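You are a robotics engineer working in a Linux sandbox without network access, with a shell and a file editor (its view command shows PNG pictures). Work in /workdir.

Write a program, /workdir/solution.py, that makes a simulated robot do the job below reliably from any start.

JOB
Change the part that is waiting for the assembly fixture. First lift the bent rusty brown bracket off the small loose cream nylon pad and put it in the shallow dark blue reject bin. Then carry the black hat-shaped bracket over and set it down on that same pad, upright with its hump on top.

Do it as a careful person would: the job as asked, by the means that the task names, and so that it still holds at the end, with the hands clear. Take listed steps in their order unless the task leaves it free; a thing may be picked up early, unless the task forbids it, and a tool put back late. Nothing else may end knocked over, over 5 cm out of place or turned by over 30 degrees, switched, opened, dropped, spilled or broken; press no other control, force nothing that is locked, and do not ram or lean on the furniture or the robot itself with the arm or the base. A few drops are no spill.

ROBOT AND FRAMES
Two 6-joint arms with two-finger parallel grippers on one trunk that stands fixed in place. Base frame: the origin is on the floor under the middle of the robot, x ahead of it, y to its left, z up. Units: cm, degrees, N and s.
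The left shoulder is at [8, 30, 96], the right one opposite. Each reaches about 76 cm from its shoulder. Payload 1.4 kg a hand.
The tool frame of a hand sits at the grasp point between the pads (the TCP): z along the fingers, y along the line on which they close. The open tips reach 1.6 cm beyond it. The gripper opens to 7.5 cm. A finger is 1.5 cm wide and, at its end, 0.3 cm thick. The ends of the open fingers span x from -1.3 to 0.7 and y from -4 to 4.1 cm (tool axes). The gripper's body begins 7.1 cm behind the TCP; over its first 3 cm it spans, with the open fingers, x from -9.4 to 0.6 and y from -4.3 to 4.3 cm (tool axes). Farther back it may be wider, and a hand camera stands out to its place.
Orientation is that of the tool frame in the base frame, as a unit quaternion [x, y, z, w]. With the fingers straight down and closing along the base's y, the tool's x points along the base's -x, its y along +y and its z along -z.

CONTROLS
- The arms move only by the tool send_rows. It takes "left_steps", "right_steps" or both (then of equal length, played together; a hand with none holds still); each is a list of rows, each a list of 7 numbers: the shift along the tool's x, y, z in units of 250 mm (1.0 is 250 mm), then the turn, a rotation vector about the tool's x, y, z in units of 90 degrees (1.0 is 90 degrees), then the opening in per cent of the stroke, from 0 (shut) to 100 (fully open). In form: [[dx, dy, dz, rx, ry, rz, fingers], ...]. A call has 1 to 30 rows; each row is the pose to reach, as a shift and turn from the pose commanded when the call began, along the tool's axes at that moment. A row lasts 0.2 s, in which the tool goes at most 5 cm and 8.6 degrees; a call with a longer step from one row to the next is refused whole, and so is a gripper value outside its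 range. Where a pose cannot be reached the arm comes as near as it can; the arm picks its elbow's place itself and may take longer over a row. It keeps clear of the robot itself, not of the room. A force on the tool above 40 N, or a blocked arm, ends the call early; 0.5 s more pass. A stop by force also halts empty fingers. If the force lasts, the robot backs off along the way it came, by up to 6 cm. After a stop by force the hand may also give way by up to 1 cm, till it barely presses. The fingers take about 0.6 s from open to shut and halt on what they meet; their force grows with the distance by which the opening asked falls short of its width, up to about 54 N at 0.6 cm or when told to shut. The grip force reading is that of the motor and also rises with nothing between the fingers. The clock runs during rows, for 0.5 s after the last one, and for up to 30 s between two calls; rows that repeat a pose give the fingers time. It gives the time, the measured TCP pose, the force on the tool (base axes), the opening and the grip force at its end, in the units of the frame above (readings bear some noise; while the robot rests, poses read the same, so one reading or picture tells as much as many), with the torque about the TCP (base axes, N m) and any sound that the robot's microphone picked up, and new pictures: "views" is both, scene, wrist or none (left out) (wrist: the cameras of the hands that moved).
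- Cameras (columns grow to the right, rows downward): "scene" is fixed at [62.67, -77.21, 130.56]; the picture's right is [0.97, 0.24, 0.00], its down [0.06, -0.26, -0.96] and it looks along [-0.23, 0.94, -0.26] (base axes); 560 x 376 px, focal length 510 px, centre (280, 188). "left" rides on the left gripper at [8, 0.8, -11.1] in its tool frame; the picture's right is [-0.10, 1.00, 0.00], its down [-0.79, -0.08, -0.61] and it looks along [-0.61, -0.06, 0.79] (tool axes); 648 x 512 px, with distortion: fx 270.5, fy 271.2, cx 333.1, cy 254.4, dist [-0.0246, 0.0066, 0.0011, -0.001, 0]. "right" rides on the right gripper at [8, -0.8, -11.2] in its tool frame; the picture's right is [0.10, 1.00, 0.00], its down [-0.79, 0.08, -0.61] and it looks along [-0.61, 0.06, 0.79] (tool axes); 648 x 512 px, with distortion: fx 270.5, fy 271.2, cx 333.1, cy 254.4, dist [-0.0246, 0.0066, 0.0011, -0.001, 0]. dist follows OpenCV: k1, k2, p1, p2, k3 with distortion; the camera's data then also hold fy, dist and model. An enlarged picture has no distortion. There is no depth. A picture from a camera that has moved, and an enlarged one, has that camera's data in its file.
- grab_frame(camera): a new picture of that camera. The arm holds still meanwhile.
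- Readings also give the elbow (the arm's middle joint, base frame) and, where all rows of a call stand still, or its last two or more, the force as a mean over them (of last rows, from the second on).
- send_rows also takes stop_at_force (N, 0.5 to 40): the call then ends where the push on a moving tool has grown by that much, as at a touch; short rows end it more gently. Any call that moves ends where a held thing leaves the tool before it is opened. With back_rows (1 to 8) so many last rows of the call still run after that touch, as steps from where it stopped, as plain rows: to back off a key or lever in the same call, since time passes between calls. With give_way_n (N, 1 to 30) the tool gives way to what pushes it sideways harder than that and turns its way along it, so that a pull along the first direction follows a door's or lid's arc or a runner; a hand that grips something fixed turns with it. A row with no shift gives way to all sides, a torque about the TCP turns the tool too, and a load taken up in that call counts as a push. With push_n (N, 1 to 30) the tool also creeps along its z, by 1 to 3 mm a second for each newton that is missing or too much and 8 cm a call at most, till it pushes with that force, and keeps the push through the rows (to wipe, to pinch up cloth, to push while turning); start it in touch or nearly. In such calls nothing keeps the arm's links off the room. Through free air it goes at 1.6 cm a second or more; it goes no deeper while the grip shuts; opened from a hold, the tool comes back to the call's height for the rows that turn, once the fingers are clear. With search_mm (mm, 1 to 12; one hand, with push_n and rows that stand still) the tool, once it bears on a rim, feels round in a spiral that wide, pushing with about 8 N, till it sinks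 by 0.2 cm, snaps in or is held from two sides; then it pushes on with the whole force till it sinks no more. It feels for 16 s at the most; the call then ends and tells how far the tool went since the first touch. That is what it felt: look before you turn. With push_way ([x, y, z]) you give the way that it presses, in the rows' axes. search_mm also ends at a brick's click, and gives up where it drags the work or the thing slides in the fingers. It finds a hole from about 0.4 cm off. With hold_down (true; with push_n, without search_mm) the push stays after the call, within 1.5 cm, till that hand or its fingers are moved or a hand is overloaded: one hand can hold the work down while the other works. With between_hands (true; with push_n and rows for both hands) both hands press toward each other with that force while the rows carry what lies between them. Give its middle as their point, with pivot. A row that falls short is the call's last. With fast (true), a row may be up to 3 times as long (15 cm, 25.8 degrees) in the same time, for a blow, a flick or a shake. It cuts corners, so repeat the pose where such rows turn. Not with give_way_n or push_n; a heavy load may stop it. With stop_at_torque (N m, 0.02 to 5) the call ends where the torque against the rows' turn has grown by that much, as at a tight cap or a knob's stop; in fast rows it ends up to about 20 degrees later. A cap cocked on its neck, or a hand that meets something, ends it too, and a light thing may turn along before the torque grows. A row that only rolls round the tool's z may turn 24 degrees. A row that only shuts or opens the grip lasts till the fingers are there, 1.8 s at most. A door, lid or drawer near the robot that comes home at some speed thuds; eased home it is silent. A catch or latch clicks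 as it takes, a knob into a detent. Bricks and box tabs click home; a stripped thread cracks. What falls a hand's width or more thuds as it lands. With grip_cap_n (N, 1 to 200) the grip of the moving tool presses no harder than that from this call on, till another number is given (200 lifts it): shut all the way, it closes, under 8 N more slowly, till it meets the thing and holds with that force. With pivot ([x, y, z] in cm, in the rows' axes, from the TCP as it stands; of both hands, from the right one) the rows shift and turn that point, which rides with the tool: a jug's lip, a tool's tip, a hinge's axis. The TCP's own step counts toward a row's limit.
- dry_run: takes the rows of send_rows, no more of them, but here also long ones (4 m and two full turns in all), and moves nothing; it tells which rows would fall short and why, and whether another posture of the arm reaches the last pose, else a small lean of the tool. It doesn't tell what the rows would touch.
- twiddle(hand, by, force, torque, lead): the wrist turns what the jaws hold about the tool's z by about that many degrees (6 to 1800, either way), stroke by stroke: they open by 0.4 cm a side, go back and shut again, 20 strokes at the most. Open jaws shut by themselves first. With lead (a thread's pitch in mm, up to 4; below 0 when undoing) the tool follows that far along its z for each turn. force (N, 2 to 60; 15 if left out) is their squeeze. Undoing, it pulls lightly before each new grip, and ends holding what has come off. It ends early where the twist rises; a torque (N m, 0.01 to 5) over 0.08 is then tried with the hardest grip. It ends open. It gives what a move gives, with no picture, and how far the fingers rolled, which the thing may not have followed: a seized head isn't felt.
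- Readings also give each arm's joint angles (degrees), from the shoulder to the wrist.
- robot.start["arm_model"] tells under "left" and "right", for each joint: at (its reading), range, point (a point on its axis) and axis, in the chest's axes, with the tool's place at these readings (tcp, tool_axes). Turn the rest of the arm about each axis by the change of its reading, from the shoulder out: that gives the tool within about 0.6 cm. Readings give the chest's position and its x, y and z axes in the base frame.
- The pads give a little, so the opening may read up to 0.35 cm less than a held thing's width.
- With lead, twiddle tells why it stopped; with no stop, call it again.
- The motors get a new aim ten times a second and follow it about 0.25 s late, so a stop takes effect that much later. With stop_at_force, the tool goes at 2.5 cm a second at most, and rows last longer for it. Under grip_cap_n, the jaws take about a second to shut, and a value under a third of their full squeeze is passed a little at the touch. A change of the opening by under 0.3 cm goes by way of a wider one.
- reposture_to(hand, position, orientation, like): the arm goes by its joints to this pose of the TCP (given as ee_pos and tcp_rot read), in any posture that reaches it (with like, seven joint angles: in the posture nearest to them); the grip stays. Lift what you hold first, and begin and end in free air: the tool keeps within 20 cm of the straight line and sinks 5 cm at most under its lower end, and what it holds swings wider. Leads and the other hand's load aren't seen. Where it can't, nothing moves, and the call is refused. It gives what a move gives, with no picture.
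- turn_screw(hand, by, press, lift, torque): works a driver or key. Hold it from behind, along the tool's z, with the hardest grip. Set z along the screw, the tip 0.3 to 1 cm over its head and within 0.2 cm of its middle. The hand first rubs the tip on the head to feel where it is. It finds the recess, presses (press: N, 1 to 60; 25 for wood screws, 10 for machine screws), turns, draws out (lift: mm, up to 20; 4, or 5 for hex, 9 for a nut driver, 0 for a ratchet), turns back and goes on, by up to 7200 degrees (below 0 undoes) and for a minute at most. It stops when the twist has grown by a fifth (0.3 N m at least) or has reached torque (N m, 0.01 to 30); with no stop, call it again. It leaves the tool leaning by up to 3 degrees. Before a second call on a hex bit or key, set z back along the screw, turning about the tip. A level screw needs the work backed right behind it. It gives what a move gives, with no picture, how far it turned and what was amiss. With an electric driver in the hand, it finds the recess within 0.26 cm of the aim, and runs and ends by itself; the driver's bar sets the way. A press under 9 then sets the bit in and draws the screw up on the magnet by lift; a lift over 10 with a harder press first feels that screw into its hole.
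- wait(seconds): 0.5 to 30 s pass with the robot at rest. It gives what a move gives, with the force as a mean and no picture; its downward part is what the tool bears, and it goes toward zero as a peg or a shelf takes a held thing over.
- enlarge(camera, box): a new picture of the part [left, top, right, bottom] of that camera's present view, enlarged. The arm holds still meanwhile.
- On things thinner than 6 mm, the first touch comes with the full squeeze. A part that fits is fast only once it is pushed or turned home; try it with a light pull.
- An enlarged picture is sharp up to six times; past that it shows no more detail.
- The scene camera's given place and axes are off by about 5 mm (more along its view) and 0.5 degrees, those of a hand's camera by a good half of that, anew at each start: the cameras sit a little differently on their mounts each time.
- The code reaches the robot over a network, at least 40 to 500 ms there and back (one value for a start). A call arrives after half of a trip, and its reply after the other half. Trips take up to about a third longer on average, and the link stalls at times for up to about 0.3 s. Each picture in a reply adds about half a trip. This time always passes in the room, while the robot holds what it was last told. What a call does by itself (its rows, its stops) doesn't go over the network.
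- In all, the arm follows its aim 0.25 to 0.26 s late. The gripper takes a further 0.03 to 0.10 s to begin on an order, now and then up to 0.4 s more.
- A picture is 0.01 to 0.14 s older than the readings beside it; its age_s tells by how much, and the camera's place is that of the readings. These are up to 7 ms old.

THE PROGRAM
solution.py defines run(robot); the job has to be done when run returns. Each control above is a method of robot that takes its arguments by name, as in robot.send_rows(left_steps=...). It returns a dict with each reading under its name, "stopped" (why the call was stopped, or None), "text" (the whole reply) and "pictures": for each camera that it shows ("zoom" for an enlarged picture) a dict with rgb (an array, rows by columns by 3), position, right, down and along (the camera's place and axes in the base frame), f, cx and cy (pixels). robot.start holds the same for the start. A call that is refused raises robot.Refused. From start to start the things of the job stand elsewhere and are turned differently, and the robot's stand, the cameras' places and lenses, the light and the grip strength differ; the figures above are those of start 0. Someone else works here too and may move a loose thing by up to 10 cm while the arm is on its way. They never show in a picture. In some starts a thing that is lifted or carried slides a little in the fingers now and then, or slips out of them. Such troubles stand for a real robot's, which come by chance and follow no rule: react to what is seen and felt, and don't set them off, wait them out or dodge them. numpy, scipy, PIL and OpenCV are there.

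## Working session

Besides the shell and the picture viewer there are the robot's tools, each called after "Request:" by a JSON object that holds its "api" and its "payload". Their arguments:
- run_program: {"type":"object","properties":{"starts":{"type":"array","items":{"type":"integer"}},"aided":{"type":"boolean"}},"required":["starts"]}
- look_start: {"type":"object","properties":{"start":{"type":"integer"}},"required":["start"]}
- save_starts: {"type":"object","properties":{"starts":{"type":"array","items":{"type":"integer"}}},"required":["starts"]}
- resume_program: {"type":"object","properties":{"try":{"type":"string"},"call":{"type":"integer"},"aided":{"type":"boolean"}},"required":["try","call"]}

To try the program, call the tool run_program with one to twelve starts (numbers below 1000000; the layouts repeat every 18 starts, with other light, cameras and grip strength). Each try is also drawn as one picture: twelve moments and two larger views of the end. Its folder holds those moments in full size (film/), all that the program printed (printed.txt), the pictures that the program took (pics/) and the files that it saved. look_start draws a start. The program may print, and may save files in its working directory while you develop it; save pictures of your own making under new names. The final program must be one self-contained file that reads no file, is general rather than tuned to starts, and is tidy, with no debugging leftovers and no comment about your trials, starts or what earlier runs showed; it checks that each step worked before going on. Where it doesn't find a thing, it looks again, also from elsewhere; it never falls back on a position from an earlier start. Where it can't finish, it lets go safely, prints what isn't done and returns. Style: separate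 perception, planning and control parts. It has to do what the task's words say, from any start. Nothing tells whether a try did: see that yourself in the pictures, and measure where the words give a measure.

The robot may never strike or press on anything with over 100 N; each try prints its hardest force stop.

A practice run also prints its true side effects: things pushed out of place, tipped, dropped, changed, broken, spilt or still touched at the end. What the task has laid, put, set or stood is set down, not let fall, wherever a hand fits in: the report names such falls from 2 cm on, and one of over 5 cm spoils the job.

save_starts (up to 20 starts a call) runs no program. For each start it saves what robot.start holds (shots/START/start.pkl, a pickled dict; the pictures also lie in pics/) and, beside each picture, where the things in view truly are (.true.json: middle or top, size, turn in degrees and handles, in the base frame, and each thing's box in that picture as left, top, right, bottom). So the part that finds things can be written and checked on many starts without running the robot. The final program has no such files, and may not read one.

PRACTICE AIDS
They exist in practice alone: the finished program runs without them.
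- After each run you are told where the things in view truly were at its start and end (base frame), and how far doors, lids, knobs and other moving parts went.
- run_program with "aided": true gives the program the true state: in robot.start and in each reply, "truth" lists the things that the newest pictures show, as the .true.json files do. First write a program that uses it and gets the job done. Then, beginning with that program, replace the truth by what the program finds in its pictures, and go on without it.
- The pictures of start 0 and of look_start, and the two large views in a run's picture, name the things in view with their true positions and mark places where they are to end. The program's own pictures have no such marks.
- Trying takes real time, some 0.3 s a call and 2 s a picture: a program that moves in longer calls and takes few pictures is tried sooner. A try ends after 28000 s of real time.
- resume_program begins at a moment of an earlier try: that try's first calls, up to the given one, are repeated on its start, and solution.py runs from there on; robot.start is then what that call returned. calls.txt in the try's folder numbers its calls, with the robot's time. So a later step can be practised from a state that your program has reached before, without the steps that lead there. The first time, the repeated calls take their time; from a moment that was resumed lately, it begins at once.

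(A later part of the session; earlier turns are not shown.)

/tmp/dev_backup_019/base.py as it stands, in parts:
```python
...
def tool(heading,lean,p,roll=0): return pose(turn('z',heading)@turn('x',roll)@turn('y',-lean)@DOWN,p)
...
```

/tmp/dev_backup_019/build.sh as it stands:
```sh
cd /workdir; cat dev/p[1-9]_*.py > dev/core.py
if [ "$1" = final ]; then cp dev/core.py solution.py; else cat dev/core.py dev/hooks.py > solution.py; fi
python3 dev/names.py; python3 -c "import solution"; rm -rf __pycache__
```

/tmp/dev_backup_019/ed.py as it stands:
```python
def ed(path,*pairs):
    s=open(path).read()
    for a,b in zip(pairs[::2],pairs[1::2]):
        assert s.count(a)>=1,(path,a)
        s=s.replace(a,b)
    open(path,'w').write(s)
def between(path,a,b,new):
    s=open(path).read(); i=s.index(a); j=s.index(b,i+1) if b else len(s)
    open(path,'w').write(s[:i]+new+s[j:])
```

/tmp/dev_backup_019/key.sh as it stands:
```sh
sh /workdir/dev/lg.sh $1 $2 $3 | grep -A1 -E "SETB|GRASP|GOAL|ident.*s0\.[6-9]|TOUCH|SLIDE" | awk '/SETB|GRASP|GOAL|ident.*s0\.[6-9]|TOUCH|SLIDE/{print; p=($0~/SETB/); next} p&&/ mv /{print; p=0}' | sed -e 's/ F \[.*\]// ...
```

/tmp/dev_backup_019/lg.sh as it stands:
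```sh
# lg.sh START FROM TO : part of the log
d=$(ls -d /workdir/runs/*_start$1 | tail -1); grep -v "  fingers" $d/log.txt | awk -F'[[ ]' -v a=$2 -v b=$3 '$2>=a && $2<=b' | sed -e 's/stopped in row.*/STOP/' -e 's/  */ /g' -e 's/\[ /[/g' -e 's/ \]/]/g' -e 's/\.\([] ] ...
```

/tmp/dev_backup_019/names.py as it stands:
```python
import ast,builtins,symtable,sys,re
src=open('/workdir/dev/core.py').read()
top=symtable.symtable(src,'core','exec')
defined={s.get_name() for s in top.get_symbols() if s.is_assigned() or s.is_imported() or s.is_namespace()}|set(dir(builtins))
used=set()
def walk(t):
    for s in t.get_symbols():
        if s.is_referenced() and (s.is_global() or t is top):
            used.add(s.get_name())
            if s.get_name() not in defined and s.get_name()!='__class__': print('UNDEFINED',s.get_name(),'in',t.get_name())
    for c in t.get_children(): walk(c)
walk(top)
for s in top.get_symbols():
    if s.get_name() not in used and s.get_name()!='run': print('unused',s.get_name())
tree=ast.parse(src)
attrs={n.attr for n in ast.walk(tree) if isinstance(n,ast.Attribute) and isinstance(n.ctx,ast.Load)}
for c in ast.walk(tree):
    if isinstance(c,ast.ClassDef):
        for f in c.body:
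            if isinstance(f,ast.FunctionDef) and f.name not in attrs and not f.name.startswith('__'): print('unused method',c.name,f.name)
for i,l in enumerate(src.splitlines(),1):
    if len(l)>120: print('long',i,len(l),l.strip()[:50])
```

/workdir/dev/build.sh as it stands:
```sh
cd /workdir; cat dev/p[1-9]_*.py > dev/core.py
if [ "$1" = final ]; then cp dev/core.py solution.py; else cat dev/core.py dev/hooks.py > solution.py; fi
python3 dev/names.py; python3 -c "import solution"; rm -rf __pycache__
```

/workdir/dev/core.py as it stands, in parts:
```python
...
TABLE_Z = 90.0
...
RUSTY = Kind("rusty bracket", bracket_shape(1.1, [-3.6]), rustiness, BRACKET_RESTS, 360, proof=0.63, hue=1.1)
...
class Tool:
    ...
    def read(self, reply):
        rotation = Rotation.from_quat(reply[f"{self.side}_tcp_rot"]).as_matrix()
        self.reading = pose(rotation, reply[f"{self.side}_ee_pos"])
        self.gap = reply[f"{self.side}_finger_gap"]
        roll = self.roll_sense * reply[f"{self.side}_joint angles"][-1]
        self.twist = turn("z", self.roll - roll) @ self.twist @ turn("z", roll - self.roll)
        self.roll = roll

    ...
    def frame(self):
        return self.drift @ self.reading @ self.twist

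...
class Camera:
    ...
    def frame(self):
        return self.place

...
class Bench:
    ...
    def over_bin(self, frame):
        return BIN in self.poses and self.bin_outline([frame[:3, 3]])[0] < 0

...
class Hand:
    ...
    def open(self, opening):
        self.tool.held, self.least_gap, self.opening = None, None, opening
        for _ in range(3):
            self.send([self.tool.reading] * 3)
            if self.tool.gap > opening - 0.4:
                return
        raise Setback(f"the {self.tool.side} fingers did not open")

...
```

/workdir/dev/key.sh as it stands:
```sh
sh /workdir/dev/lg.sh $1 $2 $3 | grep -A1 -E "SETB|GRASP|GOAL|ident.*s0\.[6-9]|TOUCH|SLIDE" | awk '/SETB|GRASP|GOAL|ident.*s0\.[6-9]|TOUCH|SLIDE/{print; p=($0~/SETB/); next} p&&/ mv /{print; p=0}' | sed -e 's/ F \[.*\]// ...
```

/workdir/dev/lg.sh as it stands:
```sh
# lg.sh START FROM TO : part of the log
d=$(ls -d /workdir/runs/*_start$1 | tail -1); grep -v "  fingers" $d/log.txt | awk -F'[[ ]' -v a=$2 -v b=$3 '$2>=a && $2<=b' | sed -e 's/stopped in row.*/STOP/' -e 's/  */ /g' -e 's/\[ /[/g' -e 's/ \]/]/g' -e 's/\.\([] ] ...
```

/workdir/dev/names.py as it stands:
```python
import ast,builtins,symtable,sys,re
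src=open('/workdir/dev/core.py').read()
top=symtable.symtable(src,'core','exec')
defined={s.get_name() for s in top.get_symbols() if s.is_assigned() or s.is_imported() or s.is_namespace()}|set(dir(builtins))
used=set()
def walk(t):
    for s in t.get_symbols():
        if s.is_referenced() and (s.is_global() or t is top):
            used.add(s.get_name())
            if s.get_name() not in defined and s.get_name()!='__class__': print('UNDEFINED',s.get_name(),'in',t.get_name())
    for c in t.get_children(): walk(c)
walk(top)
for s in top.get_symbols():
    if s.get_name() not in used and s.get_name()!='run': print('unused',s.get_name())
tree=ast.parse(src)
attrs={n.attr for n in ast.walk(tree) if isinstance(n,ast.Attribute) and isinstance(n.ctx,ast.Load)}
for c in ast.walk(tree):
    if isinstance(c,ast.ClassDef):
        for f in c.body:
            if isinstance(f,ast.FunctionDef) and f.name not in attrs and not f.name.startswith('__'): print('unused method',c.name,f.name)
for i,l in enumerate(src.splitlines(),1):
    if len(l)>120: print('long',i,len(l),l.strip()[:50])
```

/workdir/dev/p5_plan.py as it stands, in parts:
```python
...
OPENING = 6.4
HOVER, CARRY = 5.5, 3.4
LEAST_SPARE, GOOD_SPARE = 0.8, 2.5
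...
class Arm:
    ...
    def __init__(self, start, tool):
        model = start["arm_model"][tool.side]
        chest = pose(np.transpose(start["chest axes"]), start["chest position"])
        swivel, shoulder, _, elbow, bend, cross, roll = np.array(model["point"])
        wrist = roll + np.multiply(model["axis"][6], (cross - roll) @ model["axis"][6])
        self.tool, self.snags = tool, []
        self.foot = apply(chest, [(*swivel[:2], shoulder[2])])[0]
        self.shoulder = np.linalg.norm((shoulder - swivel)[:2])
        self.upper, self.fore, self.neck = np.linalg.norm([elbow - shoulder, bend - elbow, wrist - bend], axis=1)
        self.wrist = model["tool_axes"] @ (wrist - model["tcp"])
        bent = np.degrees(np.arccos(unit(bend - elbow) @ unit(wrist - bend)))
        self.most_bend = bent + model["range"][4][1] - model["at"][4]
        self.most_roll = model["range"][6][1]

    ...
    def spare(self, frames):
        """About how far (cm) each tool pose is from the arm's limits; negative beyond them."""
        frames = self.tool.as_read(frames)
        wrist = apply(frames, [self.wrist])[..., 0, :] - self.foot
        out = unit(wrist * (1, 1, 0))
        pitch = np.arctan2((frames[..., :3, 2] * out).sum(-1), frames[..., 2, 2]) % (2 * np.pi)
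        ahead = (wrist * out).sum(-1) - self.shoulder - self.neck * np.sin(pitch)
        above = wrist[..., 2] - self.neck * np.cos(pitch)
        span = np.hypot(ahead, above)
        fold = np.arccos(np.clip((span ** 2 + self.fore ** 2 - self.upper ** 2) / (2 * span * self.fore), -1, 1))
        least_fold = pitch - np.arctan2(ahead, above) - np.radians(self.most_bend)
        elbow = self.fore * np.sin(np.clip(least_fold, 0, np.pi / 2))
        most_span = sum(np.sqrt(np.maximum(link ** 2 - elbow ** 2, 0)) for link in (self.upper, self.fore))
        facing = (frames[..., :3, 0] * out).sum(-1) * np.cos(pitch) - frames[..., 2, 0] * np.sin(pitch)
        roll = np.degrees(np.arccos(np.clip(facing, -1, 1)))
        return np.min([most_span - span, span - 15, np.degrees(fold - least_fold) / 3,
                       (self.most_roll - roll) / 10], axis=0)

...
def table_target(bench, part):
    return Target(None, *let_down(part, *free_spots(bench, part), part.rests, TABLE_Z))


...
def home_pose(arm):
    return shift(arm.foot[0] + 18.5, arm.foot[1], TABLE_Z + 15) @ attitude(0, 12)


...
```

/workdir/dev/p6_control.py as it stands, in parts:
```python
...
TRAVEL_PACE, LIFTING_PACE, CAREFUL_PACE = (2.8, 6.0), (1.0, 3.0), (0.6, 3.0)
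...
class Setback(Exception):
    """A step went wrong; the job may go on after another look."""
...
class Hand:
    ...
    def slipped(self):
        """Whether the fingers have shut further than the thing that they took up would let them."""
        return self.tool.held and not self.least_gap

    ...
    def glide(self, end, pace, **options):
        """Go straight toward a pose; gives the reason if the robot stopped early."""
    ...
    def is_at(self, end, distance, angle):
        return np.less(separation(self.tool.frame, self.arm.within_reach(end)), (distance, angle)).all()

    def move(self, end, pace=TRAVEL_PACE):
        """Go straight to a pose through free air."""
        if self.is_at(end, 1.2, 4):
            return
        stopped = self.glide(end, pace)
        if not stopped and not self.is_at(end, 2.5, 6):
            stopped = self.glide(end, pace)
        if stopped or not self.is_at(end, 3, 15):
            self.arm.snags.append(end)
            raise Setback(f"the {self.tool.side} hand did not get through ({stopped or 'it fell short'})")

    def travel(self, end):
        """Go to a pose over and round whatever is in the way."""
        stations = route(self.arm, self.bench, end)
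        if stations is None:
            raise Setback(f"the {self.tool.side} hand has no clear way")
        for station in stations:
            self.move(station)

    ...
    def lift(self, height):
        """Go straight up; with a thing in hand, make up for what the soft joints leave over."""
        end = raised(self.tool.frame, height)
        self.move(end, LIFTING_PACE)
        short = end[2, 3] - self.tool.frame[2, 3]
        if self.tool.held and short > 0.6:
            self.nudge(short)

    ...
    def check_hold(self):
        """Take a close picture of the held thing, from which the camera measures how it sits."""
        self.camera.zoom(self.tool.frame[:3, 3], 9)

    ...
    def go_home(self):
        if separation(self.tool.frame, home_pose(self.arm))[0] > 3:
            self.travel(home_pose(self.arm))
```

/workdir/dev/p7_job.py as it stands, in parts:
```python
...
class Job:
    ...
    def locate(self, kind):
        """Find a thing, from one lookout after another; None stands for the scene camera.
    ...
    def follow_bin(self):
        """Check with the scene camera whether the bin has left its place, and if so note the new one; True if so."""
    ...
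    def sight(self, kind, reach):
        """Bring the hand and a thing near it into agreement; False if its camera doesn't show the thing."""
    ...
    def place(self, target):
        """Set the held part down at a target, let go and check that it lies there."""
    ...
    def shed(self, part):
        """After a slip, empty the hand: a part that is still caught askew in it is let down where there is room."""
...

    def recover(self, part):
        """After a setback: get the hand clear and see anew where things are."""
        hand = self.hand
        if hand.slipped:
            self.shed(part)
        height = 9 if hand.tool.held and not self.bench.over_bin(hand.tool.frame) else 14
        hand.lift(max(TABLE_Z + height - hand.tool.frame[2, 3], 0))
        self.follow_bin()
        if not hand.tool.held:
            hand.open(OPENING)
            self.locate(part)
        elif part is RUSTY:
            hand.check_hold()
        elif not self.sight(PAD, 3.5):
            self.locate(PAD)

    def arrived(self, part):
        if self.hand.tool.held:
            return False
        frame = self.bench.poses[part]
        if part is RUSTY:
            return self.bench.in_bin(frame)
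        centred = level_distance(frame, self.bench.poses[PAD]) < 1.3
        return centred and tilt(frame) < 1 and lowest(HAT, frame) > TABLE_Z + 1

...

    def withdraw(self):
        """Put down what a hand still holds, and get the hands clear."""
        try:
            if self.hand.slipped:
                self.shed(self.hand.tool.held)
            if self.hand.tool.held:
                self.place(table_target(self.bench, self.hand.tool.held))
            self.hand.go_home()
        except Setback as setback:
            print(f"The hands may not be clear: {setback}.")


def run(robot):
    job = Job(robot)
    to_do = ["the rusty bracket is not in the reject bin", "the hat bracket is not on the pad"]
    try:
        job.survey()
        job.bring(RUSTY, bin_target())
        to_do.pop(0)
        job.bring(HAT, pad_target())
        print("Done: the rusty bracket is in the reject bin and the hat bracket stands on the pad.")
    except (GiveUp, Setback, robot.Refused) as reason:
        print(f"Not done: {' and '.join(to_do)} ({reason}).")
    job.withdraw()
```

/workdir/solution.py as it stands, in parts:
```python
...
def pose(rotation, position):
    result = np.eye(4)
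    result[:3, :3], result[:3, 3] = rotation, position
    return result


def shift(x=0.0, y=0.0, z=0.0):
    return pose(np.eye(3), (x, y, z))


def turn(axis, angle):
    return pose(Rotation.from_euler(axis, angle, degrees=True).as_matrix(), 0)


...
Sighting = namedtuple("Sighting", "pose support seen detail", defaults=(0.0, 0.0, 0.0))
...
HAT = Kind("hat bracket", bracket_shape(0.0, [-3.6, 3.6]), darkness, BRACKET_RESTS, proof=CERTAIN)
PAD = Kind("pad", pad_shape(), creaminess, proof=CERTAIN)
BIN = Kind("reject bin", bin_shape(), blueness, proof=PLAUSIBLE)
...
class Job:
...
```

View /workdir/dev/t.png

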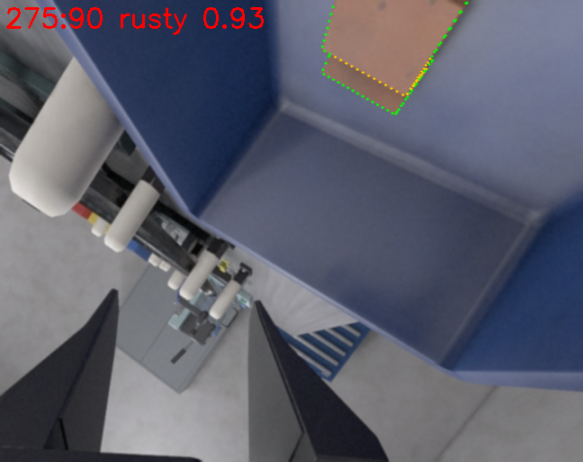

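```bash
cd /workdir && sh dev/build.sh && cat >> solution.py <<'E'

# ---- experiment: wrong pad prior / pad never found ----
_pick=Job.pick; _done=[False]
def _pk(s,part,target):
    _pick(s,part,target)
    if part is HAT and not _done[0]:
        _done[0]=True; y=s.bench.poses[PAD][1,3]
        if y>10: s.bench.poses[PAD]=shift(-5,-7)@s.bench.poses[PAD]
        elif y>3: s.bench.poses[PAD]=shift(-2,2.5)@s.bench.poses[PAD]@turn('z',15)
        elif y>-3: s.bench.poses[PAD]=shift(-9,2)@s.bench.poses[PAD]@turn('z',-20)
        else:
            global track,search
            t0,s0=track,search
            track=lambda v,k,g,*a,**kw: Sighting(g) if k is PAD else t0(v,k,g,*a,**kw)
            search=lambda c,b,k: Sighting(None) if k is PAD else s0(c,b,k)
Job.pick=_pk
E
```

```text
(no output)
```

Request:
{"api": "run_program", "payload": {"starts": [270,266,281,268]}}

```text
start 270: the program ran to its end; ended at 216 s after 124 calls; force stops 0; side effects: none; picture: runs/034_start270/film.png
truly, at the start (base frame, cm): bent rusty bracket middle [58.0, 14.8, 91.9], turned -90.0 degrees; blue reject bin middle [48.7, 49.7, 95.0], turned -25.0 degrees; black hat bracket middle [54.2, -9.8, 91.1], turned 64.0 degrees; spare nylon rest pad middle [58.0, 14.6, 90.7], turned -90.0 degrees
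truly, at the end (base frame, cm): blue reject bin middle [48.7, 49.7, 95.0], turned -25.0 degrees; black hat bracket middle [58.2, 14.7, 92.5], turned 134.0 degrees; spare nylon rest pad middle [58.0, 14.6, 90.7], turned -90.0 degrees
truly, parts that move: front left clamp arm turns from 0 (shut) to 115 (open) degrees: 115 at the start, 115 to 115 on the way, 115 at the end; fixture clamp switch turns from 0 (shut) to 90 (open) degrees: 0 at the start, 0 to 0 on the way, 0 at the end
Looking again: the pad is not where it was.
Done: the rusty bracket is in the reject bin and the hat bracket stands on the pad.

start 266: the program ran to its end; ended at 205 s after 140 calls; force stops 0; side effects: none; picture: runs/034_start266/film.png
truly, at the start (base frame, cm): bent rusty bracket middle [53.0, 5.0, 91.9], turned -90.0 degrees; blue reject bin middle [46.8, 42.8, 95.0], turned -169.0 degrees; black hat bracket middle [42.7, -10.8, 91.1], turned 177.0 degrees; spare nylon rest pad middle [53.0, 4.8, 90.7], turned -90.0 degrees
truly, at the end (base frame, cm): bent rusty bracket middle [45.6, 44.2, 91.5], turned -97.0 degrees; blue reject bin middle [46.8, 42.8, 95.0], turned -169.0 degrees; black hat bracket middle [53.3, 5.3, 92.5], turned -147.0 degrees; spare nylon rest pad middle [53.0, 4.8, 90.7], turned -90.0 degrees
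truly, parts that move: front left clamp arm turns from 0 (shut) to 115 (open) degrees: 115 at the start, 115 to 115 on the way, 115 at the end; fixture clamp switch turns from 0 (shut) to 90 (open) degrees: 0 at the start, 0 to 0 on the way, 0 at the end
Looking again: the hat bracket is not where it was.
Done: the rusty bracket is in the reject bin and the hat bracket stands on the pad.

start 281: the program ran to its end; ended at 415 s after 224 calls; force stops 0; side effects: none; picture: runs/034_start281/film.png
truly, at the start (base frame, cm): bent rusty bracket middle [58.0, 0.3, 91.9], turned -90.0 degrees; blue reject bin middle [46.7, 33.6, 95.0], turned 3.0 degrees; black hat bracket middle [48.3, -14.0, 91.1], turned -62.0 degrees; spare nylon rest pad middle [58.0, 0.1, 90.7], turned -90.0 degrees
truly, at the end (base frame, cm): bent rusty bracket middle [47.0, 32.5, 91.5], turned -69.0 degrees; blue reject bin middle [46.7, 33.6, 95.0], turned 3.0 degrees; black hat bracket middle [58.3, 0.4, 92.5], turned -44.0 degrees; spare nylon rest pad middle [57.9, 0.1, 90.7], turned -90.0 degrees
truly, parts that move: front left clamp arm turns from 0 (shut) to 115 (open) degrees: 115 at the start, 115 to 115 on the way, 115 at the end; fixture clamp switch turns from 0 (shut) to 90 (open) degrees: 0 at the start, 0 to 0 on the way, 0 at the end
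Looking again: the hat bracket is not where it was.
Looking again: the hat bracket has slipped.
Looking again: the pad is not where it was.
Looking again: the hat bracket has slipped.
Looking again: the hat bracket has slipped.
Done: the rusty bracket is in the reject bin and the hat bracket stands on the pad.

start 268: the program ran to its end; ended at 219 s after 124 calls; force stops 0; side effects: reject bin was pushed out of place; reject bin is still touched; bracket is still touched; picture: runs/034_start268/film.png
truly, at the start (base frame, cm): bent rusty bracket middle [53.0, -7.2, 91.9], turned -90.0 degrees; blue reject bin middle [43.4, 24.4, 95.0], turned 8.0 degrees; black hat bracket middle [36.3, -19.8, 91.1], turned -14.0 degrees; spare nylon rest pad middle [53.0, -7.4, 90.7], turned -90.0 degrees; fixture clamp switch middle [63.3, -49.0, 98.8], turned to 0.0 degrees (shut 0.0, open 90.0)
truly, at the end (base frame, cm): bent rusty bracket middle [46.1, 10.6, 91.5], turned -67.0 degrees; blue reject bin middle [44.1, 14.5, 95.0], turned 23.0 degrees; black hat bracket middle [47.1, -0.3, 100.7], turned 59.0 degrees; spare nylon rest pad middle [53.0, -7.5, 90.7], turned -90.0 degrees
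truly, parts that move: fixture clamp switch turns from 0 (shut) to 90 (open) degrees: 0 at the start, 0 to 0 on the way, 0 at the end; main switch turns from 0 (shut) to 90 (open) degrees: 90 at the start, 90 to 90 on the way, 90 at the end; far clamp switch turns from 0 (shut) to 90 (open) degrees: 90 at the start, 90 to 90 on the way, 90 at the end; reset button slides from 0 (shut) to 4 (open) mm: -0 at the start, -0 to -0 on the way, -0 at the end; front right clamp arm turns from 0 (shut) to 115 (open) degrees: 115 at the start, 115 to 115 on the way, 115 at the end
Looking again: the pad is not where it was.
Not done: the hat bracket is not on the pad (no camera finds the pad).
The hands may not be clear: the right hand did not get through (it fell short).
```

```bash
cd /workdir && sh dev/build.sh; sh dev/lg.sh 268 88 130 | grep -v -E "hold" | cut -c1-120
```

```text
[88 142s] track hat [36.2 -19.6 91.1] y-14 t0 s0.97 v1.00 d[-0 0.1 -0] [-0 -0 -0]
[88 142s] align r same drift [-0.1 0.4 0.5] twist [0 -2 4]
[89 144s] mv r 8 [35.6 -19.5 91.9] h-15 r-0 l37 err [0.1 -0 0.3] 0 gap 6.44 F [0 -1 2] 
[90 145s] mv r 2 [35.7 -19.5 92] h-15 r0 l37 err [0.1 0 -0] 0 gap 6.44 F [1 0 2] 
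[91 145s] track hat [36.2 -19.6 91.1] y-14 t0 s0.95 v1.00 d[-0 0 -0] [-0 0 -0]
[91 145s] align r same drift [-0.1 0.4 0.5] twist [0 -2 4]
[92 147s] mv r 5 [35.7 -19.4 92] h-15 r0 l37 err [0.1 -0.1 -0] 0 gap 4.34 F [2 1 2] 
[93 149s] mv r 7 [35.8 -19.5 95.4] h-15 r0 l37 err [-0.4 -0.2 -1] 1 gap 4.34 F [1 1 -2] 
[94 150s] mv r 3 [35.4 -19.7 95.4] h-15 r-1 l36 err [0 0 -0.2] 0 gap 4.34 F [-0 -0 -4] 
[96 150s] GOAL pad [52.2 -6.8 93.4] h-28 r0 l37 [52.7 -7.1 92.5] y-27 t0 c1.2 sp3.3 rm2.9
[96 150s] GOAL pad [52.2 -6.8 93.4] h-28 r0 l37 [52.7 -7.1 92.5] y-27 t0 c1.2 sp3.3 rm2.9
[97 152s] mv r 2 [35.2 -19.7 96.8] h-15 r-1 l36 err [0.2 0 -0] 0 gap 4.34 F [-0 -0 -5] 
[98 155s] mv r 13 [52.2 -6.8 96.8] h-28 r0 l37 err [0.1 -0 1.3] 1 gap 4.34 F [-9 -7 -5] 
[99 156s] mv r 2 [52.2 -6.8 96.8] h-28 r0 l37 err [0.1 0 -0.1] 0 gap 4.34 F [-5 -5 -4] 
[101 156s] GOAL pad [52.2 -6.9 93.4] h-28 r0 l37 [52.7 -7.1 92.5] y-27 t0 c0.3 sp3.0 rm2.9
[102 158s] mv r 3 [52.1 -6.8 99.4] h-29 r2 l38 err [0.1 0 -1.1] 1 gap 4.34 F [6 5 1] 
[104 158s] SETBACK the pad is not where it was
[105 159s] mv r 3 [52.1 -6.7 99] h-29 r1 l37 err [0.1 -0 0.5] 1 gap 4.34 F [-0 -1 -3] 
[108 161s] mv r 5 [52.1 -6.7 105] h-28 r8 l42 err [-0.1 -0.2 0.1] 0 gap 4.34 F [-5 -4 -4] 
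[109 167s] mv r 24 [49.1 -8.9 105] h55 r-8 l26 err [0.2 0 -0.1] 1 gap 4.34 F [9 4 4] 
[110 171s] mv r 18 [38.3 18.2 105] h82 r-16 l43 err [-0.1 -0.5 0.4] 0 gap 4.34 F [-6 -8 -5] 
[111 177s] mv r 27 [45.7 -15 105.4] h-9 r3 l18 err [0.4 0.7 -1] 1 gap 4.34 F [5 2 3] 
[112 180s] mv r 15 [45.7 -38 105] h-11 r0 l18 err [-0.2 -0 0.5] 1 gap 4.34 F [0 1 -1] 
[113 186s] mv r 26 [42.8 5.2 105.5] h16 r11 l31 err [-0.4 -0.5 -0.1] 1 gap 4.34 F [-3 -4 -2] 
[114 191s] mv r 21 [39.1 20 105.4] h81 r-19 l48 err [0.3 -0.3 -0.3] 1 gap 4.34 F [-3 -6 -3] 
[115 198s] mv r 30 [45.6 -26.5 105.1] h-25 r1 l15 err [0.3 0.7 -0.4] 2 gap 4.34 F [-0 0 -0] 
[116 199s] mv r 2 [45.7 -27 105.1] h-25 r3 l16 err [0 0.2 -0] 0 gap 4.34 F [-6 0 -6] 
[117 203s] mv r 17 [42.4 -5.3 105.1] h34 r0 l22 err [0.1 -0.4 -0.1] 1 gap 4.34 F [3 1 1] 
[118 207s] mv r 19 [33.3 24.9 105] h64 r-0 l53 err [1.3 -3.1 -0.3] 5 gap 4.34 F [1 -11 -1] 
[119 209s] mv r 3 [33.3 24.9 105] h64 r-0 l53 err [1.2 -1.9 -0.4] 4 gap 4.33 F [3 -13 1] 
[120 210s] mv r 3 [33.3 24.9 105] h64 r-0 l53 err [1 -1.2 -0.5] 3 gap 4.33 F [4 -14 2] 
[120 210s] GOAL None [45.4 -1.6 92] h59 r0 l37 [45.7 -1.1 91.1] y60 t0 c1.2 sp9.1 rm3.9
[121 214s] mv r 17 [45.4 -1.6 104.5] h59 r0 l37 err [-1.4 8.6 -3.1] 13 gap 4.34 F [-8 -4 -6] 
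[122 216s] mv r 7 [45.4 -1.6 104.5] h59 r0 l37 err [0.1 -0.3 -0.2] 1 gap 4.34 F [6 3 2] 
[123 218s] mv r 6 [45.4 -1.6 95.4] h59 r0 l37 err [2 1.1 6.1] 10 gap 4.34 F [-1 1 11] 
[124 219s] mv r 5 [45.4 -1.6 95.4] h59 r0 l37 err [1.9 1.2 5.7] 11 gap 4.33 F [-5 -3 20] 
[124 219s] SETBACK the right hand did not get through (it fell short)
[124 219s] END
```

View /workdir/runs/034_start268/film.png

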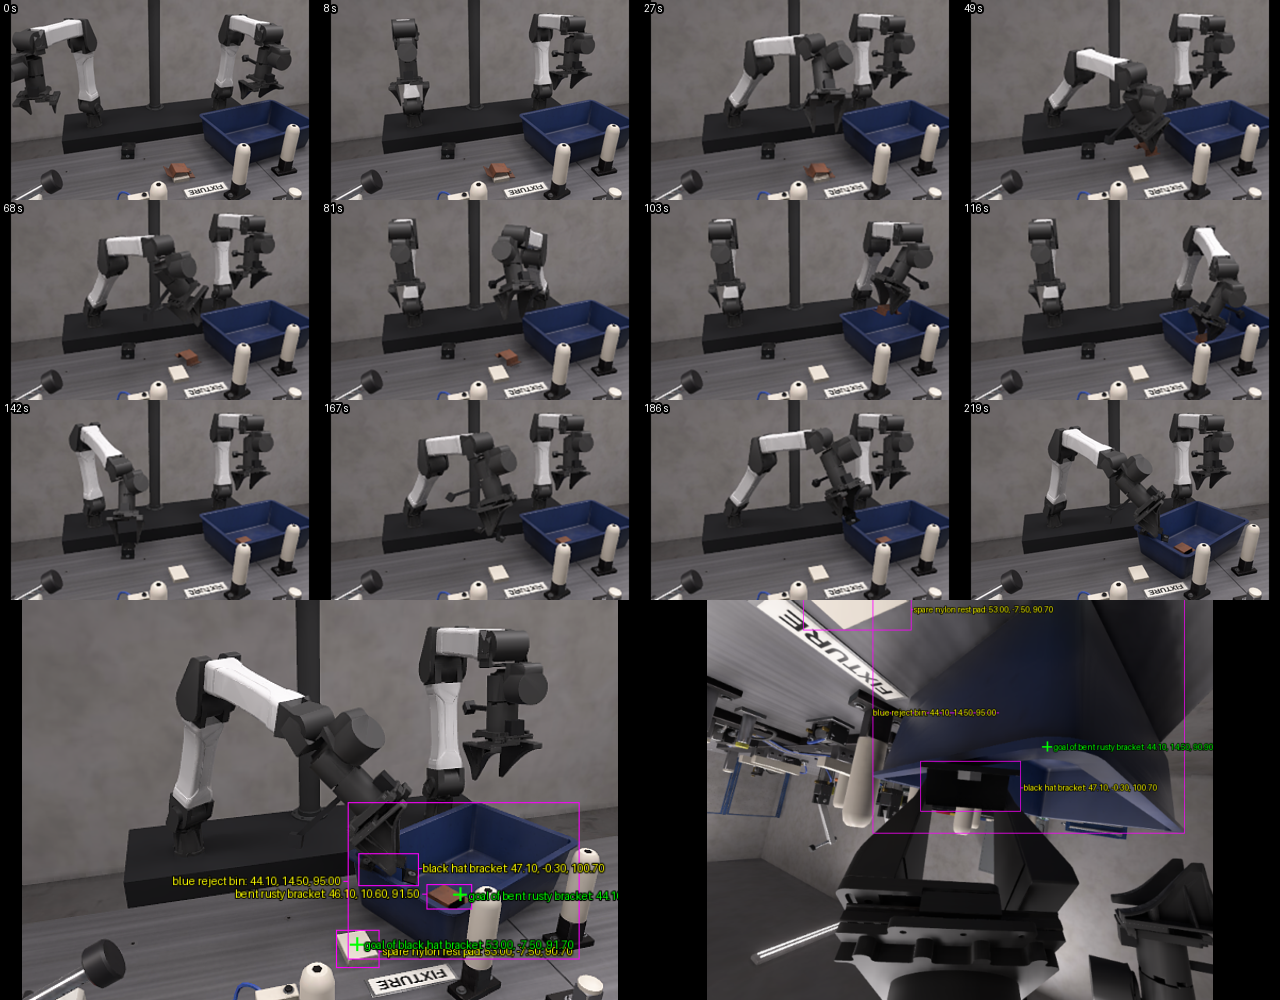

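```bash
cd /workdir && python3 - <<'E'
import glob,re,numpy as np
for d in sorted(glob.glob('runs/019_*')+glob.glob('runs/02[0-2]_*')+glob.glob('runs/03*')):
    try: L=[l for l in open(d+'/log.txt').read().splitlines() if ' mv ' in l]
    except: continue
    P=[(l.split()[0],np.array([float(x) for x in re.search(r'mv . \d+ \[(.*?)\]',l).group(1).split()]),np.array([float(x) for x in re.search(r'err \[(.*?)\]',l).group(1).split()]),float(re.search(r'\] (\d+) gap',l).group(1)),'stopped' in l) for l in L]
    for a,b in zip(P,P[1:]):
        if (np.linalg.norm(a[2])>2.5 or a[3]>6) and not a[4] and np.linalg.norm(a[1]-b[1])<.15 and (np.linalg.norm(b[2])>.9 or np.linalg.norm(a[2])>4.5): print(d[5:],a[0],a[1],a[2],a[3],'->',b[2],b[3])
E
```

```text
022_start243 [56 [ 53.5   1.4 104. ] [-0.3 -0.3 -7.8] 10.0 -> [ 0.  -0.3 -3.8] 5.0
034_start268 [118 [ 33.3  24.9 105. ] [ 1.3 -3.1 -0.3] 5.0 -> [ 1.2 -1.9 -0.4] 4.0
034_start268 [121 [ 45.4  -1.6 104.5] [-1.4  8.6 -3.1] 13.0 -> [ 0.1 -0.3 -0.2] 1.0
034_start268 [123 [45.4 -1.6 95.4] [2.  1.1 6.1] 10.0 -> [1.9 1.2 5.7] 11.0
```

```bash
cd /workdir && python3 - <<'E'
import sys; sys.path.insert(0,'dev')
from ed import *
between('dev/p6_control.py','    def move(self','    def travel(self','''    def move(self, end, pace=TRAVEL_PACE):
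        """Go straight to a pose through free air. If the hand ends far off, a second go has to bring it close."""
        if self.is_at(end, 1.2, 4):
            return
        for distance in (2.5, 1.5):
            stopped = self.glide(end, pace)
            if stopped:
                break
            if self.is_at(end, distance, 6):
                return
        self.arm.snags.append(end)
        raise Setback(f"the {self.tool.side} hand did not get through ({stopped or 'it fell short'})")

''')
ed('dev/p5_plan.py','''        self.shoulder = np.linalg''','''        self.other_hand = self.foot[:2] * (1, -1) + (HOME_AHEAD + 2.5, 0)
        self.shoulder = np.linalg''',
'''is from the arm's limits; negative beyond them."""''','''is from the arm's limits and from where the other hand waits."""''',
'''        return np.min([most_span - span, span - 15, np.degrees(fold - least_fold) / 3,
                       (self.most_roll - roll) / 10], axis=0)''','''        apart = np.linalg.norm(frames[..., :2, 3] - self.other_hand, axis=-1)
        return np.min([most_span - span, span - 15, np.degrees(fold - least_fold) / 3,
                       (self.most_roll - roll) / 10, apart - 16], axis=0)''',
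'HOVER, CARRY = 5.5, 3.4','HOVER, CARRY, HOME_AHEAD = 5.5, 3.4, 18.5','arm.foot[0] + 18.5','arm.foot[0] + HOME_AHEAD')
between('dev/p7_job.py','    def recover(self','    def arrived(self','''    def back_off(self):
        """Raise the hand clear of the work; empty it first if its part has slipped."""
        hand = self.hand
        if hand.slipped:
            self.shed(hand.tool.held)
        height = 9 if hand.tool.held and not self.bench.over_bin(hand.tool.frame) else 14
        hand.lift(max(TABLE_Z + height - hand.tool.frame[2, 3], 0))

    def recover(self, part):
        """After a setback: get the hand clear and see anew where things are."""
        hand = self.hand
        self.back_off()
        self.follow_bin()
        if not hand.tool.held:
            hand.open(OPENING)
            self.locate(part)
        elif part is RUSTY:
            hand.check_hold()
        elif not self.sight(PAD, 3.5):
            self.locate(PAD)

''')
between('dev/p7_job.py','    def withdraw(self','\n\ndef run(robot)','''    def withdraw(self):
        """Put down what a hand still holds, and get the hands clear."""
        hand = self.hand
        for _ in range(3):
            try:
                self.back_off()
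                if hand.tool.held:
                    self.follow_bin()
                    self.place(table_target(self.bench, hand.tool.held))
                hand.go_home()
                return
            except Setback as setback:
                print(f"Withdrawing again: {setback}.")
        print("The hands may not be clear.")
''')
E
sh dev/build.sh; time python3 dev/t3.py 2>&1 | cut -c1-150
```

```text
35932 222
0
   rus l 6.2 [58. 15. 93.] h-0 r-11 l28 sp3.8 rm3.3 -> None [51.  8. 93.] h15 r0 l28 sp5.1 rm4.1/2.7 tilt0 c3.1 top97 l0 legs3 t7.1/0.0
   rus l 6.4 [51.  9. 92.] h-75 r0 l24 sp3.3 rm3.1 -> bin [50. 54. 92.] h65 r0 l24 sp4.0 rm3.1/5.7 tilt0 c1.4 top105 l0 legs3 t1.7/0.0
   hat l 6.2 [54. -9. 92.] h-26 r0 l44 sp2.1 rm3.1 -> pad [57. 15. 94.] h-46 r0 l44 sp7.6 rm2.7/0.1 tilt0 c1.8 top97 l0 legs5 t2.4/0.0
1
   rus l 6.2 [58. 13. 93.] h-0 r-11 l28 sp3.4 rm2.9 -> None [47.  7. 93.] h-0 r0 l28 sp8.4 rm5.7/4.3 tilt0 c3.8 top97 l0 legs3 t5.8/0.0
   rus l 6.4 [47.  7. 92.] h-90 r0 l20 sp3.9 rm3.1 -> bin [50. 46. 92.] h72 r0 l20 sp4.2 rm3.5/5.8 tilt0 c1.4 top105 l0 legs3 t1.8/0.0
   hat l 6.4 [57.  2. 92.] h-10 r0 l40 sp3.5 rm3.7 -> pad [57. 13. 93.] h-24 r0 l40 sp7.5 rm2.7/0.1 tilt0 c1.5 top97 l0 legs3 t0.1/0.0
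2
   rus r 6.2 [ 62. -13.  93.] h-0 r-11 l44 sp3.3 rm2.6 -> None [ 52. -36.  93.] h-0 r0 l32 sp11.1 rm6.7/7.0 tilt12 c8.6 top97 l0 legs3 t5.1/0.0
   rus r 6.4 [ 52. -35.  92.] h90 r0 l-0 sp2.1 rm4.2 -> bin [52. 16. 94.] h-65 r36 l-19 sp1.5 rm2.4/3.4 tilt40 c5.1 top107 l0 legs3 t8.1/0.1
   hat r 6.4 [ 50. -20.  92.] h58 r0 l40 sp7.4 rm3.7 -> pad [ 62. -14.  93.] h36 r0 l40 sp2.6 rm2.8/0.1 tilt0 c1.4 top97 l0 legs3 t0.2/0.0
3
   rus r 6.2 [ 67. -17.  93.] h-0 r-11 l48 sp2.0 rm2.5 -> None [ 53. -12.  93.] h75 r0 l36 sp4.4 rm5.1/4.8 tilt12 c11.5 top96 l0 legs3 t4.6/0.0
   rus l 6.4 [ 53. -11.  92.] h-15 r0 l48 sp2.4 rm1.4 -> bin [61.  9. 93.] h-81 r12 l48 sp3.0 rm1.9/4.3 tilt12 c3.4 top105 l0 legs3 t6.6/0.1
   hat r 6.2 [ 57. -24.  92.] h1 r0 l48 sp11.3 rm2.1 -> pad [ 67. -18.  94.] h34 r0 l48 sp1.7 rm3.5/0.1 tilt0 c3.1 top97 l0 legs3 t1.5/0.0
4
   rus r 6.2 [57. -5. 93.] h-0 r-11 l44 sp3.3 rm2.8 -> None [ 51. -12.  93.] h45 r0 l32 sp8.7 rm4.2/3.3 tilt12 c4.2 top97 l0 legs3 t8.0/0.1
   rus l 6.4 [ 51. -11.  92.] h-45 r0 l40 sp2.3 rm3.7 -> bin [49. 20. 92.] h-85 r0 l40 sp3.9 rm3.5/4.4 tilt0 c1.7 top105 l0 legs3 t2.1/0.1
   hat r 6.4 [ 51. -32.  92.] h-68 r0 l40 sp4.8 rm3.7 -> pad [57. -6. 93.] h32 r0 l40 sp4.9 rm3.0/0.1 tilt0 c1.7 top97 l0 legs5 t0.2/0.0
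5
   rus r 6.4 [53. -9. 93.] h90 r0 l41 sp2.3 rm1.1 -> bin [45. 12. 95.] h7 r12 l33 sp1.8 rm2.4/3.5 tilt22 c3.6 top108 l0 legs3 t6.3/0.1
   hat r 6.4 [ 42. -17.  92.] h84 r0 l40 sp4.7 rm3.7 -> pad [52. -8. 93.] h32 r0 l40 sp9.8 rm3.0/0.1 tilt0 c1.7 top97 l0 legs3 t0.2/0.0
6
   rus r 6.2 [52. -6. 93.] h-0 r-11 l32 sp2.7 rm4.1 -> None [ 45. -12.  93.] h15 r0 l32 sp10.9 rm4.8/2.7 tilt0 c3.7 top97 l0 legs3 t7.5/0.0
   rus l 6.4 [ 46. -12.  92.] h-75 r0 l40 sp3.3 rm3.7 -> bin [43. 23. 92.] h-85 r0 l40 sp3.5 rm3.5/4.4 tilt0 c1.1 top105 l0 legs3 t2.5/0.1
   hat r 6.4 [ 41. -25.  92.] h-55 r0 l40 sp4.7 rm3.7 -> pad [52. -6. 93.] h-32 r0 l40 sp2.8 rm3.0/0.1 tilt0 c1.4 top97 l0 legs3 t0.2/0.0
7
   rus r 7.5 [ 57. -11.  93.] h0 r8 l40 sp7.5 rm1.7 -> None [ 47. -17.  93.] h13 r9 l28 sp11.3 rm6.9/6.6 tilt16 c6.3 top96 l0 legs3 t8.2/0.0
   rus l 6.4 [ 47. -15.  92.] h-74 r0 l44 sp2.2 rm2.7 -> bin [55. 13. 93.] h-60 r12 l44 sp7.7 rm2.3/5.4 tilt12 c1.8 top105 l0 legs3 t3.0/0.1
   hat r 6.4 [ 50. -32.  92.] h23 r0 l40 sp9.4 rm3.7 -> pad [ 57. -10.  93.] h36 r0 l40 sp6.1 rm2.5/0.1 tilt0 c1.4 top101 l0 legs3 t0.2/0.1
8
   rus r 7.5 [57. -1. 93.] h-0 r8 l36 sp2.1 rm1.1 -> None [52. -8. 93.] h60 r9 l36 sp5.2 rm2.4/3.2 tilt10 c5.1 top96 l0 legs3 t5.2/0.0
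   rus l 6.4 [50. -6. 92.] h-30 r0 l36 sp3.2 rm2.7 -> bin [50. 26. 92.] h71 r0 l36 sp3.6 rm3.5/4.4 tilt0 c1.6 top105 l0 legs3 t1.8/0.0
   hat r 6.4 [ 50. -17.  92.] h-55 r0 l40 sp4.1 rm3.7 -> pad [58. -1. 93.] h44 r0 l40 sp2.5 rm2.4/0.1 tilt0 c2.2 top97 l0 legs3 t0.2/0.0
9
   rus r 6.2 [62. -4. 93.] h-0 r-11 l48 sp0.9 rm2.5 -> None [52.  3. 93.] h60 r0 l36 sp3.0 rm5.7/5.4 tilt12 c4.7 top96 l0 legs3 t5.8/0.0
   rus l 6.4 [52.  4. 92.] h-30 r0 l24 sp2.5 rm4.2 -> bin [50. 31. 92.] h-71 r0 l24 sp4.3 rm3.3/5.4 tilt0 c1.4 top105 l0 legs3 t1.2/0.0
   hat r 6.4 [ 64. -28.  92.] h-0 r0 l44 sp6.2 rm2.6 -> pad [62. -5. 93.] h28 r0 l44 sp2.2 rm4.0/0.1 tilt0 c1.7 top97 l0 legs5 t0.1/0.0
10
   rus l 7.5 [53.  8. 93.] h0 r8 l28 sp3.0 rm2.7 -> None [42.  8. 93.] h-0 r9 l28 sp8.6 rm2.9/3.3 tilt10 c5.0 top96 l0 legs3 t4.5/0.0
   rus l 6.4 [42.  9. 92.] h-90 r0 l-0 sp3.7 rm2.6 -> bin [47. 33. 92.] h-97 r0 l-0 sp2.3 rm3.2/5.7 tilt0 c0.8 top105 l0 legs3 t1.8/0.0
   hat l 6.4 [41. -3. 92.] h-79 r0 l40 sp8.4 rm3.7 -> pad [52.  9. 93.] h32 r0 l40 sp4.5 rm3.0/0.1 tilt0 c1.7 top97 l0 legs3 t0.2/0.0
11
   rus l 6.2 [57.  1. 93.] h-0 r-11 l36 sp1.9 rm4.2 -> None [46. -2. 93.] h15 r0 l36 sp3.9 rm3.6/2.8 tilt0 c4.1 top97 l0 legs3 t5.1/0.0
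   rus l 6.4 [47. -2. 92.] h-75 r0 l24 sp2.3 rm3.3 -> bin [47. 29. 92.] h-69 r0 l24 sp4.8 rm3.3/5.4 tilt0 c0.8 top105 l0 legs3 t2.0/0.1
   hat r 6.4 [ 48. -13.  92.] h-62 r0 l40 sp2.4 rm3.7 -> pad [57. -0. 93.] h32 r0 l40 sp2.6 rm3.0/0.1 tilt0 c1.7 top97 l0 legs3 t0.2/0.0
12
   rus r 6.2 [ 53. -21.  93.] h-0 r-11 l28 sp7.4 rm3.3 -> None [ 46. -31.  93.] h-0 r0 l28 sp11.6 rm5.3/3.7 tilt0 c3.8 top97 l0 legs3 t6.5/0.0
   rus r 6.4 [ 46. -31.  92.] h-90 r0 l24 sp2.5 rm4.2 -> bin [49. 10. 93.] h98 r-24 l24 sp2.3 rm2.7/3.6 tilt24 c2.3 top106 l0 legs3 t3.1/0.0
   hat r 6.4 [ 42. -43.  92.] h-27 r0 l36 sp11.2 rm3.8 -> pad [ 52. -21.  93.] h-24 r0 l36 sp8.4 rm2.8/0.1 tilt0 c1.1 top97 l0 legs3 t0.3/0.0
13
   rus r 7.5 [62. -9. 93.] h0 r8 l40 sp2.6 rm2.4 -> None [53.  1. 93.] h60 r9 l40 sp3.3 rm3.9/4.0 tilt10 c5.8 top96 l0 legs3 t4.6/0.0
   rus l 6.4 [52.  2. 92.] h-30 r0 l24 sp1.8 rm2.5 -> bin [54. 26. 92.] h-56 r0 l24 sp4.4 rm3.3/5.4 tilt0 c1.2 top105 l0 legs3 t0.9/0.0
   hat r 6.2 [ 52. -10.  92.] h37 r0 l44 sp10.6 rm3.1 -> pad [62. -8. 94.] h42 r0 l44 sp2.3 rm3.1/0.1 tilt0 c1.6 top97 l0 legs3 t2.3/0.0
14
   rus l 6.2 [53.  5. 93.] h-0 r-11 l28 sp4.9 rm3.3 -> None [46. -1. 93.] h15 r0 l28 sp3.0 rm3.6/2.6 tilt0 c3.1 top97 l0 legs3 t5.7/0.0
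   rus l 6.4 [46. -1. 92.] h-75 r0 l24 sp3.4 rm3.1 -> bin [47. 39. 92.] h-79 r0 l24 sp2.3 rm2.7/5.7 tilt0 c0.8 top105 l0 legs3 t2.0/0.0
   hat l 6.4 [ 42. -11.  92.] h-3 r0 l36 sp2.7 rm3.8 -> pad [52.  5. 93.] h-24 r0 l36 sp7.0 rm2.8/0.1 tilt0 c1.4 top97 l0 legs3 t0.2/0.0
15
   rus r 7.5 [57.  1. 93.] h-0 r8 l44 sp4.1 rm3.0 -> None [52. -6. 93.] h58 r9 l32 sp3.3 rm2.5/3.4 tilt16 c4.9 top96 l0 legs3 t6.2/0.0
   rus l 6.4 [51. -4. 92.] h-29 r0 l32 sp2.6 rm3.8 -> bin [48. 23. 92.] h-63 r0 l32 sp6.3 rm3.2/4.4 tilt0 c1.4 top105 l0 legs3 t2.0/0.0
   hat r 6.4 [ 53. -26.  92.] h83 r0 l44 sp3.1 rm2.2 -> pad [57.  1. 93.] h36 r0 l44 sp3.7 rm3.4/0.1 tilt0 c1.8 top97 l0 legs5 t0.2/0.0
16
   rus r 6.2 [52. -7. 93.] h-0 r-11 l32 sp3.3 rm4.1 -> None [ 45. -14.  93.] h15 r0 l32 sp11.1 rm4.1/2.7 tilt0 c3.7 top97 l0 legs3 t7.9/0.0
   rus l 6.4 [ 46. -13.  92.] h-75 r0 l40 sp2.6 rm3.6 -> bin [45. 21. 92.] h-82 r0 l40 sp4.2 rm3.0/5.7 tilt0 c1.1 top105 l0 legs3 t2.4/0.1
   hat r 6.4 [ 36. -20.  92.] h-14 r0 l36 sp8.3 rm3.8 -> pad [52. -7. 93.] h-24 r0 l36 sp3.9 rm2.8/0.1 tilt0 c1.3 top97 l0 legs3 t0.3/0.0
17
   rus r 6.2 [ 67. -16.  93.] h-0 r-11 l48 sp1.8 rm2.5 -> None [ 53. -11.  93.] h75 r0 l36 sp4.3 rm5.7/6.5 tilt12 c8.4 top96 l0 legs3 t4.8/0.0
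   rus l 6.4 [ 53. -11.  92.] h-15 r0 l44 sp1.0 rm2.7 -> bin [58. 12. 92.] h-74 r0 l44 sp2.1 rm3.0/4.4 tilt0 c1.9 top105 l0 legs3 t6.5/0.1
   hat r 6.4 [ 60. -30.  92.] h-67 r0 l44 sp1.2 rm2.6 -> pad [ 67. -17.  93.] h20 r0 l44 sp1.2 rm4.0/0.1 tilt0 c3.2 top97 l0 legs3 t1.6/0.0
real	2m53.165s
user	2m52.898s
sys	0m0.375s
```

```bash
cd /workdir && for s in 272 236 218; do sh dev/key.sh $s 0 100 | grep -E "GRASP rusty|GOAL" | cut -c1-110 | head -9; done
```

```text
[11 9s] GRASP rusty right [61.9 -12.8 93.2] h0 r-10 l40 op6.2 c0.0 sp2.0 rm2.6
[15 28s] GRASP rusty right [61.9 -12.8 93.2] h0 r-10 l40 op6.2 c0.0 sp2.1 rm2.6
[27 43s] GOAL None [48.1 -9.7 93.2] h90 r0 l29 [48.1 -9.2 91.6] y0 t12 c7.8 sp5.2 rm3.5
[30 49s] GOAL None [48.1 -9.7 93.2] h90 r0 l29 [48.1 -9.2 91.6] y0 t12 c6.5 sp4.4 rm3.4
[46 83s] GRASP rusty left [47.4 -9 91.9] h1 r0 l44 op6.4 c0.0 sp3.2 rm1.9
[50 91s] GRASP rusty left [47.4 -9 91.9] h1 r0 l44 op6.4 c0.0 sp3.1 rm1.9
[59 103s] GOAL reject bin [52.1 11.4 92.2] h-83 r1 l43 [52.2 10.7 91.5] y-83 t0 c1.8 sp4.0 rm3.2
[64 112s] GOAL reject bin [52.1 11.3 92.2] h-83 r1 l43 [52.2 10.7 91.5] y-83 t0 c0.4 sp5.4 rm3.2
[94 163s] GOAL pad [62.1 -13.6 93.1] h36 r-1 l40 [62.6 -13.2 92.5] y36 t0 c1.4 sp2.7 rm3.0
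[13 9s] GRASP rusty right [63.8 -13.4 93.2] h0 r-11 l44 op6.2 c0.0 sp2.1 rm2.5
[16 30s] GRASP rusty right [63.8 -13.4 93.2] h0 r-11 l44 op6.2 c0.0 sp3.4 rm2.5
[28 46s] GOAL None [57.1 -31.6 93] h-30 r-1 l30 [57.5 -31.9 91.6] y-120 t12 c9.4 sp6.6 rm3.5
[30 49s] GOAL None [57.1 -31.6 93] h-30 r-1 l30 [57.5 -31.9 91.6] y-120 t12 c8.1 sp6.9 rm3.5
[44 67s] GRASP rusty right [57.5 -32.7 91.9] h62 r-0 l44 op6.4 c0.0 sp5.3 rm2.7
[48 83s] GRASP rusty right [57.5 -32.7 91.9] h62 r-0 l44 op6.4 c0.0 sp5.4 rm2.7
[56 96s] GOAL reject bin [52.6 6.5 94.6] h77 r-23 l26 [53.2 7.1 93.5] y-110 t30 c5.8 sp1.5 rm1.8
[59 104s] GOAL reject bin [52.7 6.8 94.5] h77 r-23 l27 [53.2 7.1 93.5] y-110 t30 c4.7 sp2.4 rm1.6
[12 9s] GRASP rusty right [62.9 -12.2 93.1] h-0 r-10 l44 op6.2 c0.4 sp2.5 rm2.3
[15 26s] GRASP rusty right [62.9 -12.2 93.1] h-0 r-10 l40 op6.2 c0.4 sp1.4 rm2.4
[26 41s] GOAL reject bin [51.9 7.5 94.5] h83 r-18 l29 [52.4 8 93.2] y-7 t22 c4.5 sp2.1 rm1.9
[27 43s] GOAL reject bin [51.9 7.5 94.5] h83 r-18 l29 [52.4 8 93.2] y-7 t22 c4.5 sp2.2 rm1.9
[30 51s] GOAL reject bin [47.8 8.7 93.6] h-13 r10 l29 [48.4 8.8 92.3] y-103 t16 c5.9 sp1.2 rm1.4
[32 58s] GOAL reject bin [50 7.6 93.4] h79 r-9 l42 [50.4 8.4 92.2] y-11 t10 c8.0 sp3.7 rm0.6
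[34 64s] GOAL reject bin [50.9 7.7 94.5] h82 r-18 l29 [51.4 8.2 93.2] y-7 t22 c4.2 sp1.3 rm1.8
[70 126s] GOAL pad [63 -13.2 93.4] h40 r-2 l44 [63.6 -12.7 92.5] y40 t0 c1.5 sp2.8 rm3.6
[79 139s] GOAL pad [61.6 -13.2 93.4] h36 r-2 l44 [62.3 -12.7 92.5] y36 t0 c1.3 sp4.7 rm3.8
```

```bash
cd /workdir && sh dev/build.sh && cat >> solution.py <<'E'

# ---- experiment: a thing is never found ----
_pick=Job.pick; _blind=[None]
t0,s0=track,search
track=lambda v,k,g,*a,**kw: Sighting(g) if k is _blind[0] else t0(v,k,g,*a,**kw)
def search(c,b,k):
    if k is _blind[0]: return Sighting(None)
    f=s0(c,b,k)
    if k is BIN and f.pose is not None and BIN not in b.poses:
        y=f.pose[1,3]
        _blind[0]=HAT if y>46.5 else BIN if y>38 else RUSTY if y<11.5 else PAD
        if _blind[0] is BIN: return Sighting(None)
    return f
E
```

```text
(no output)
```

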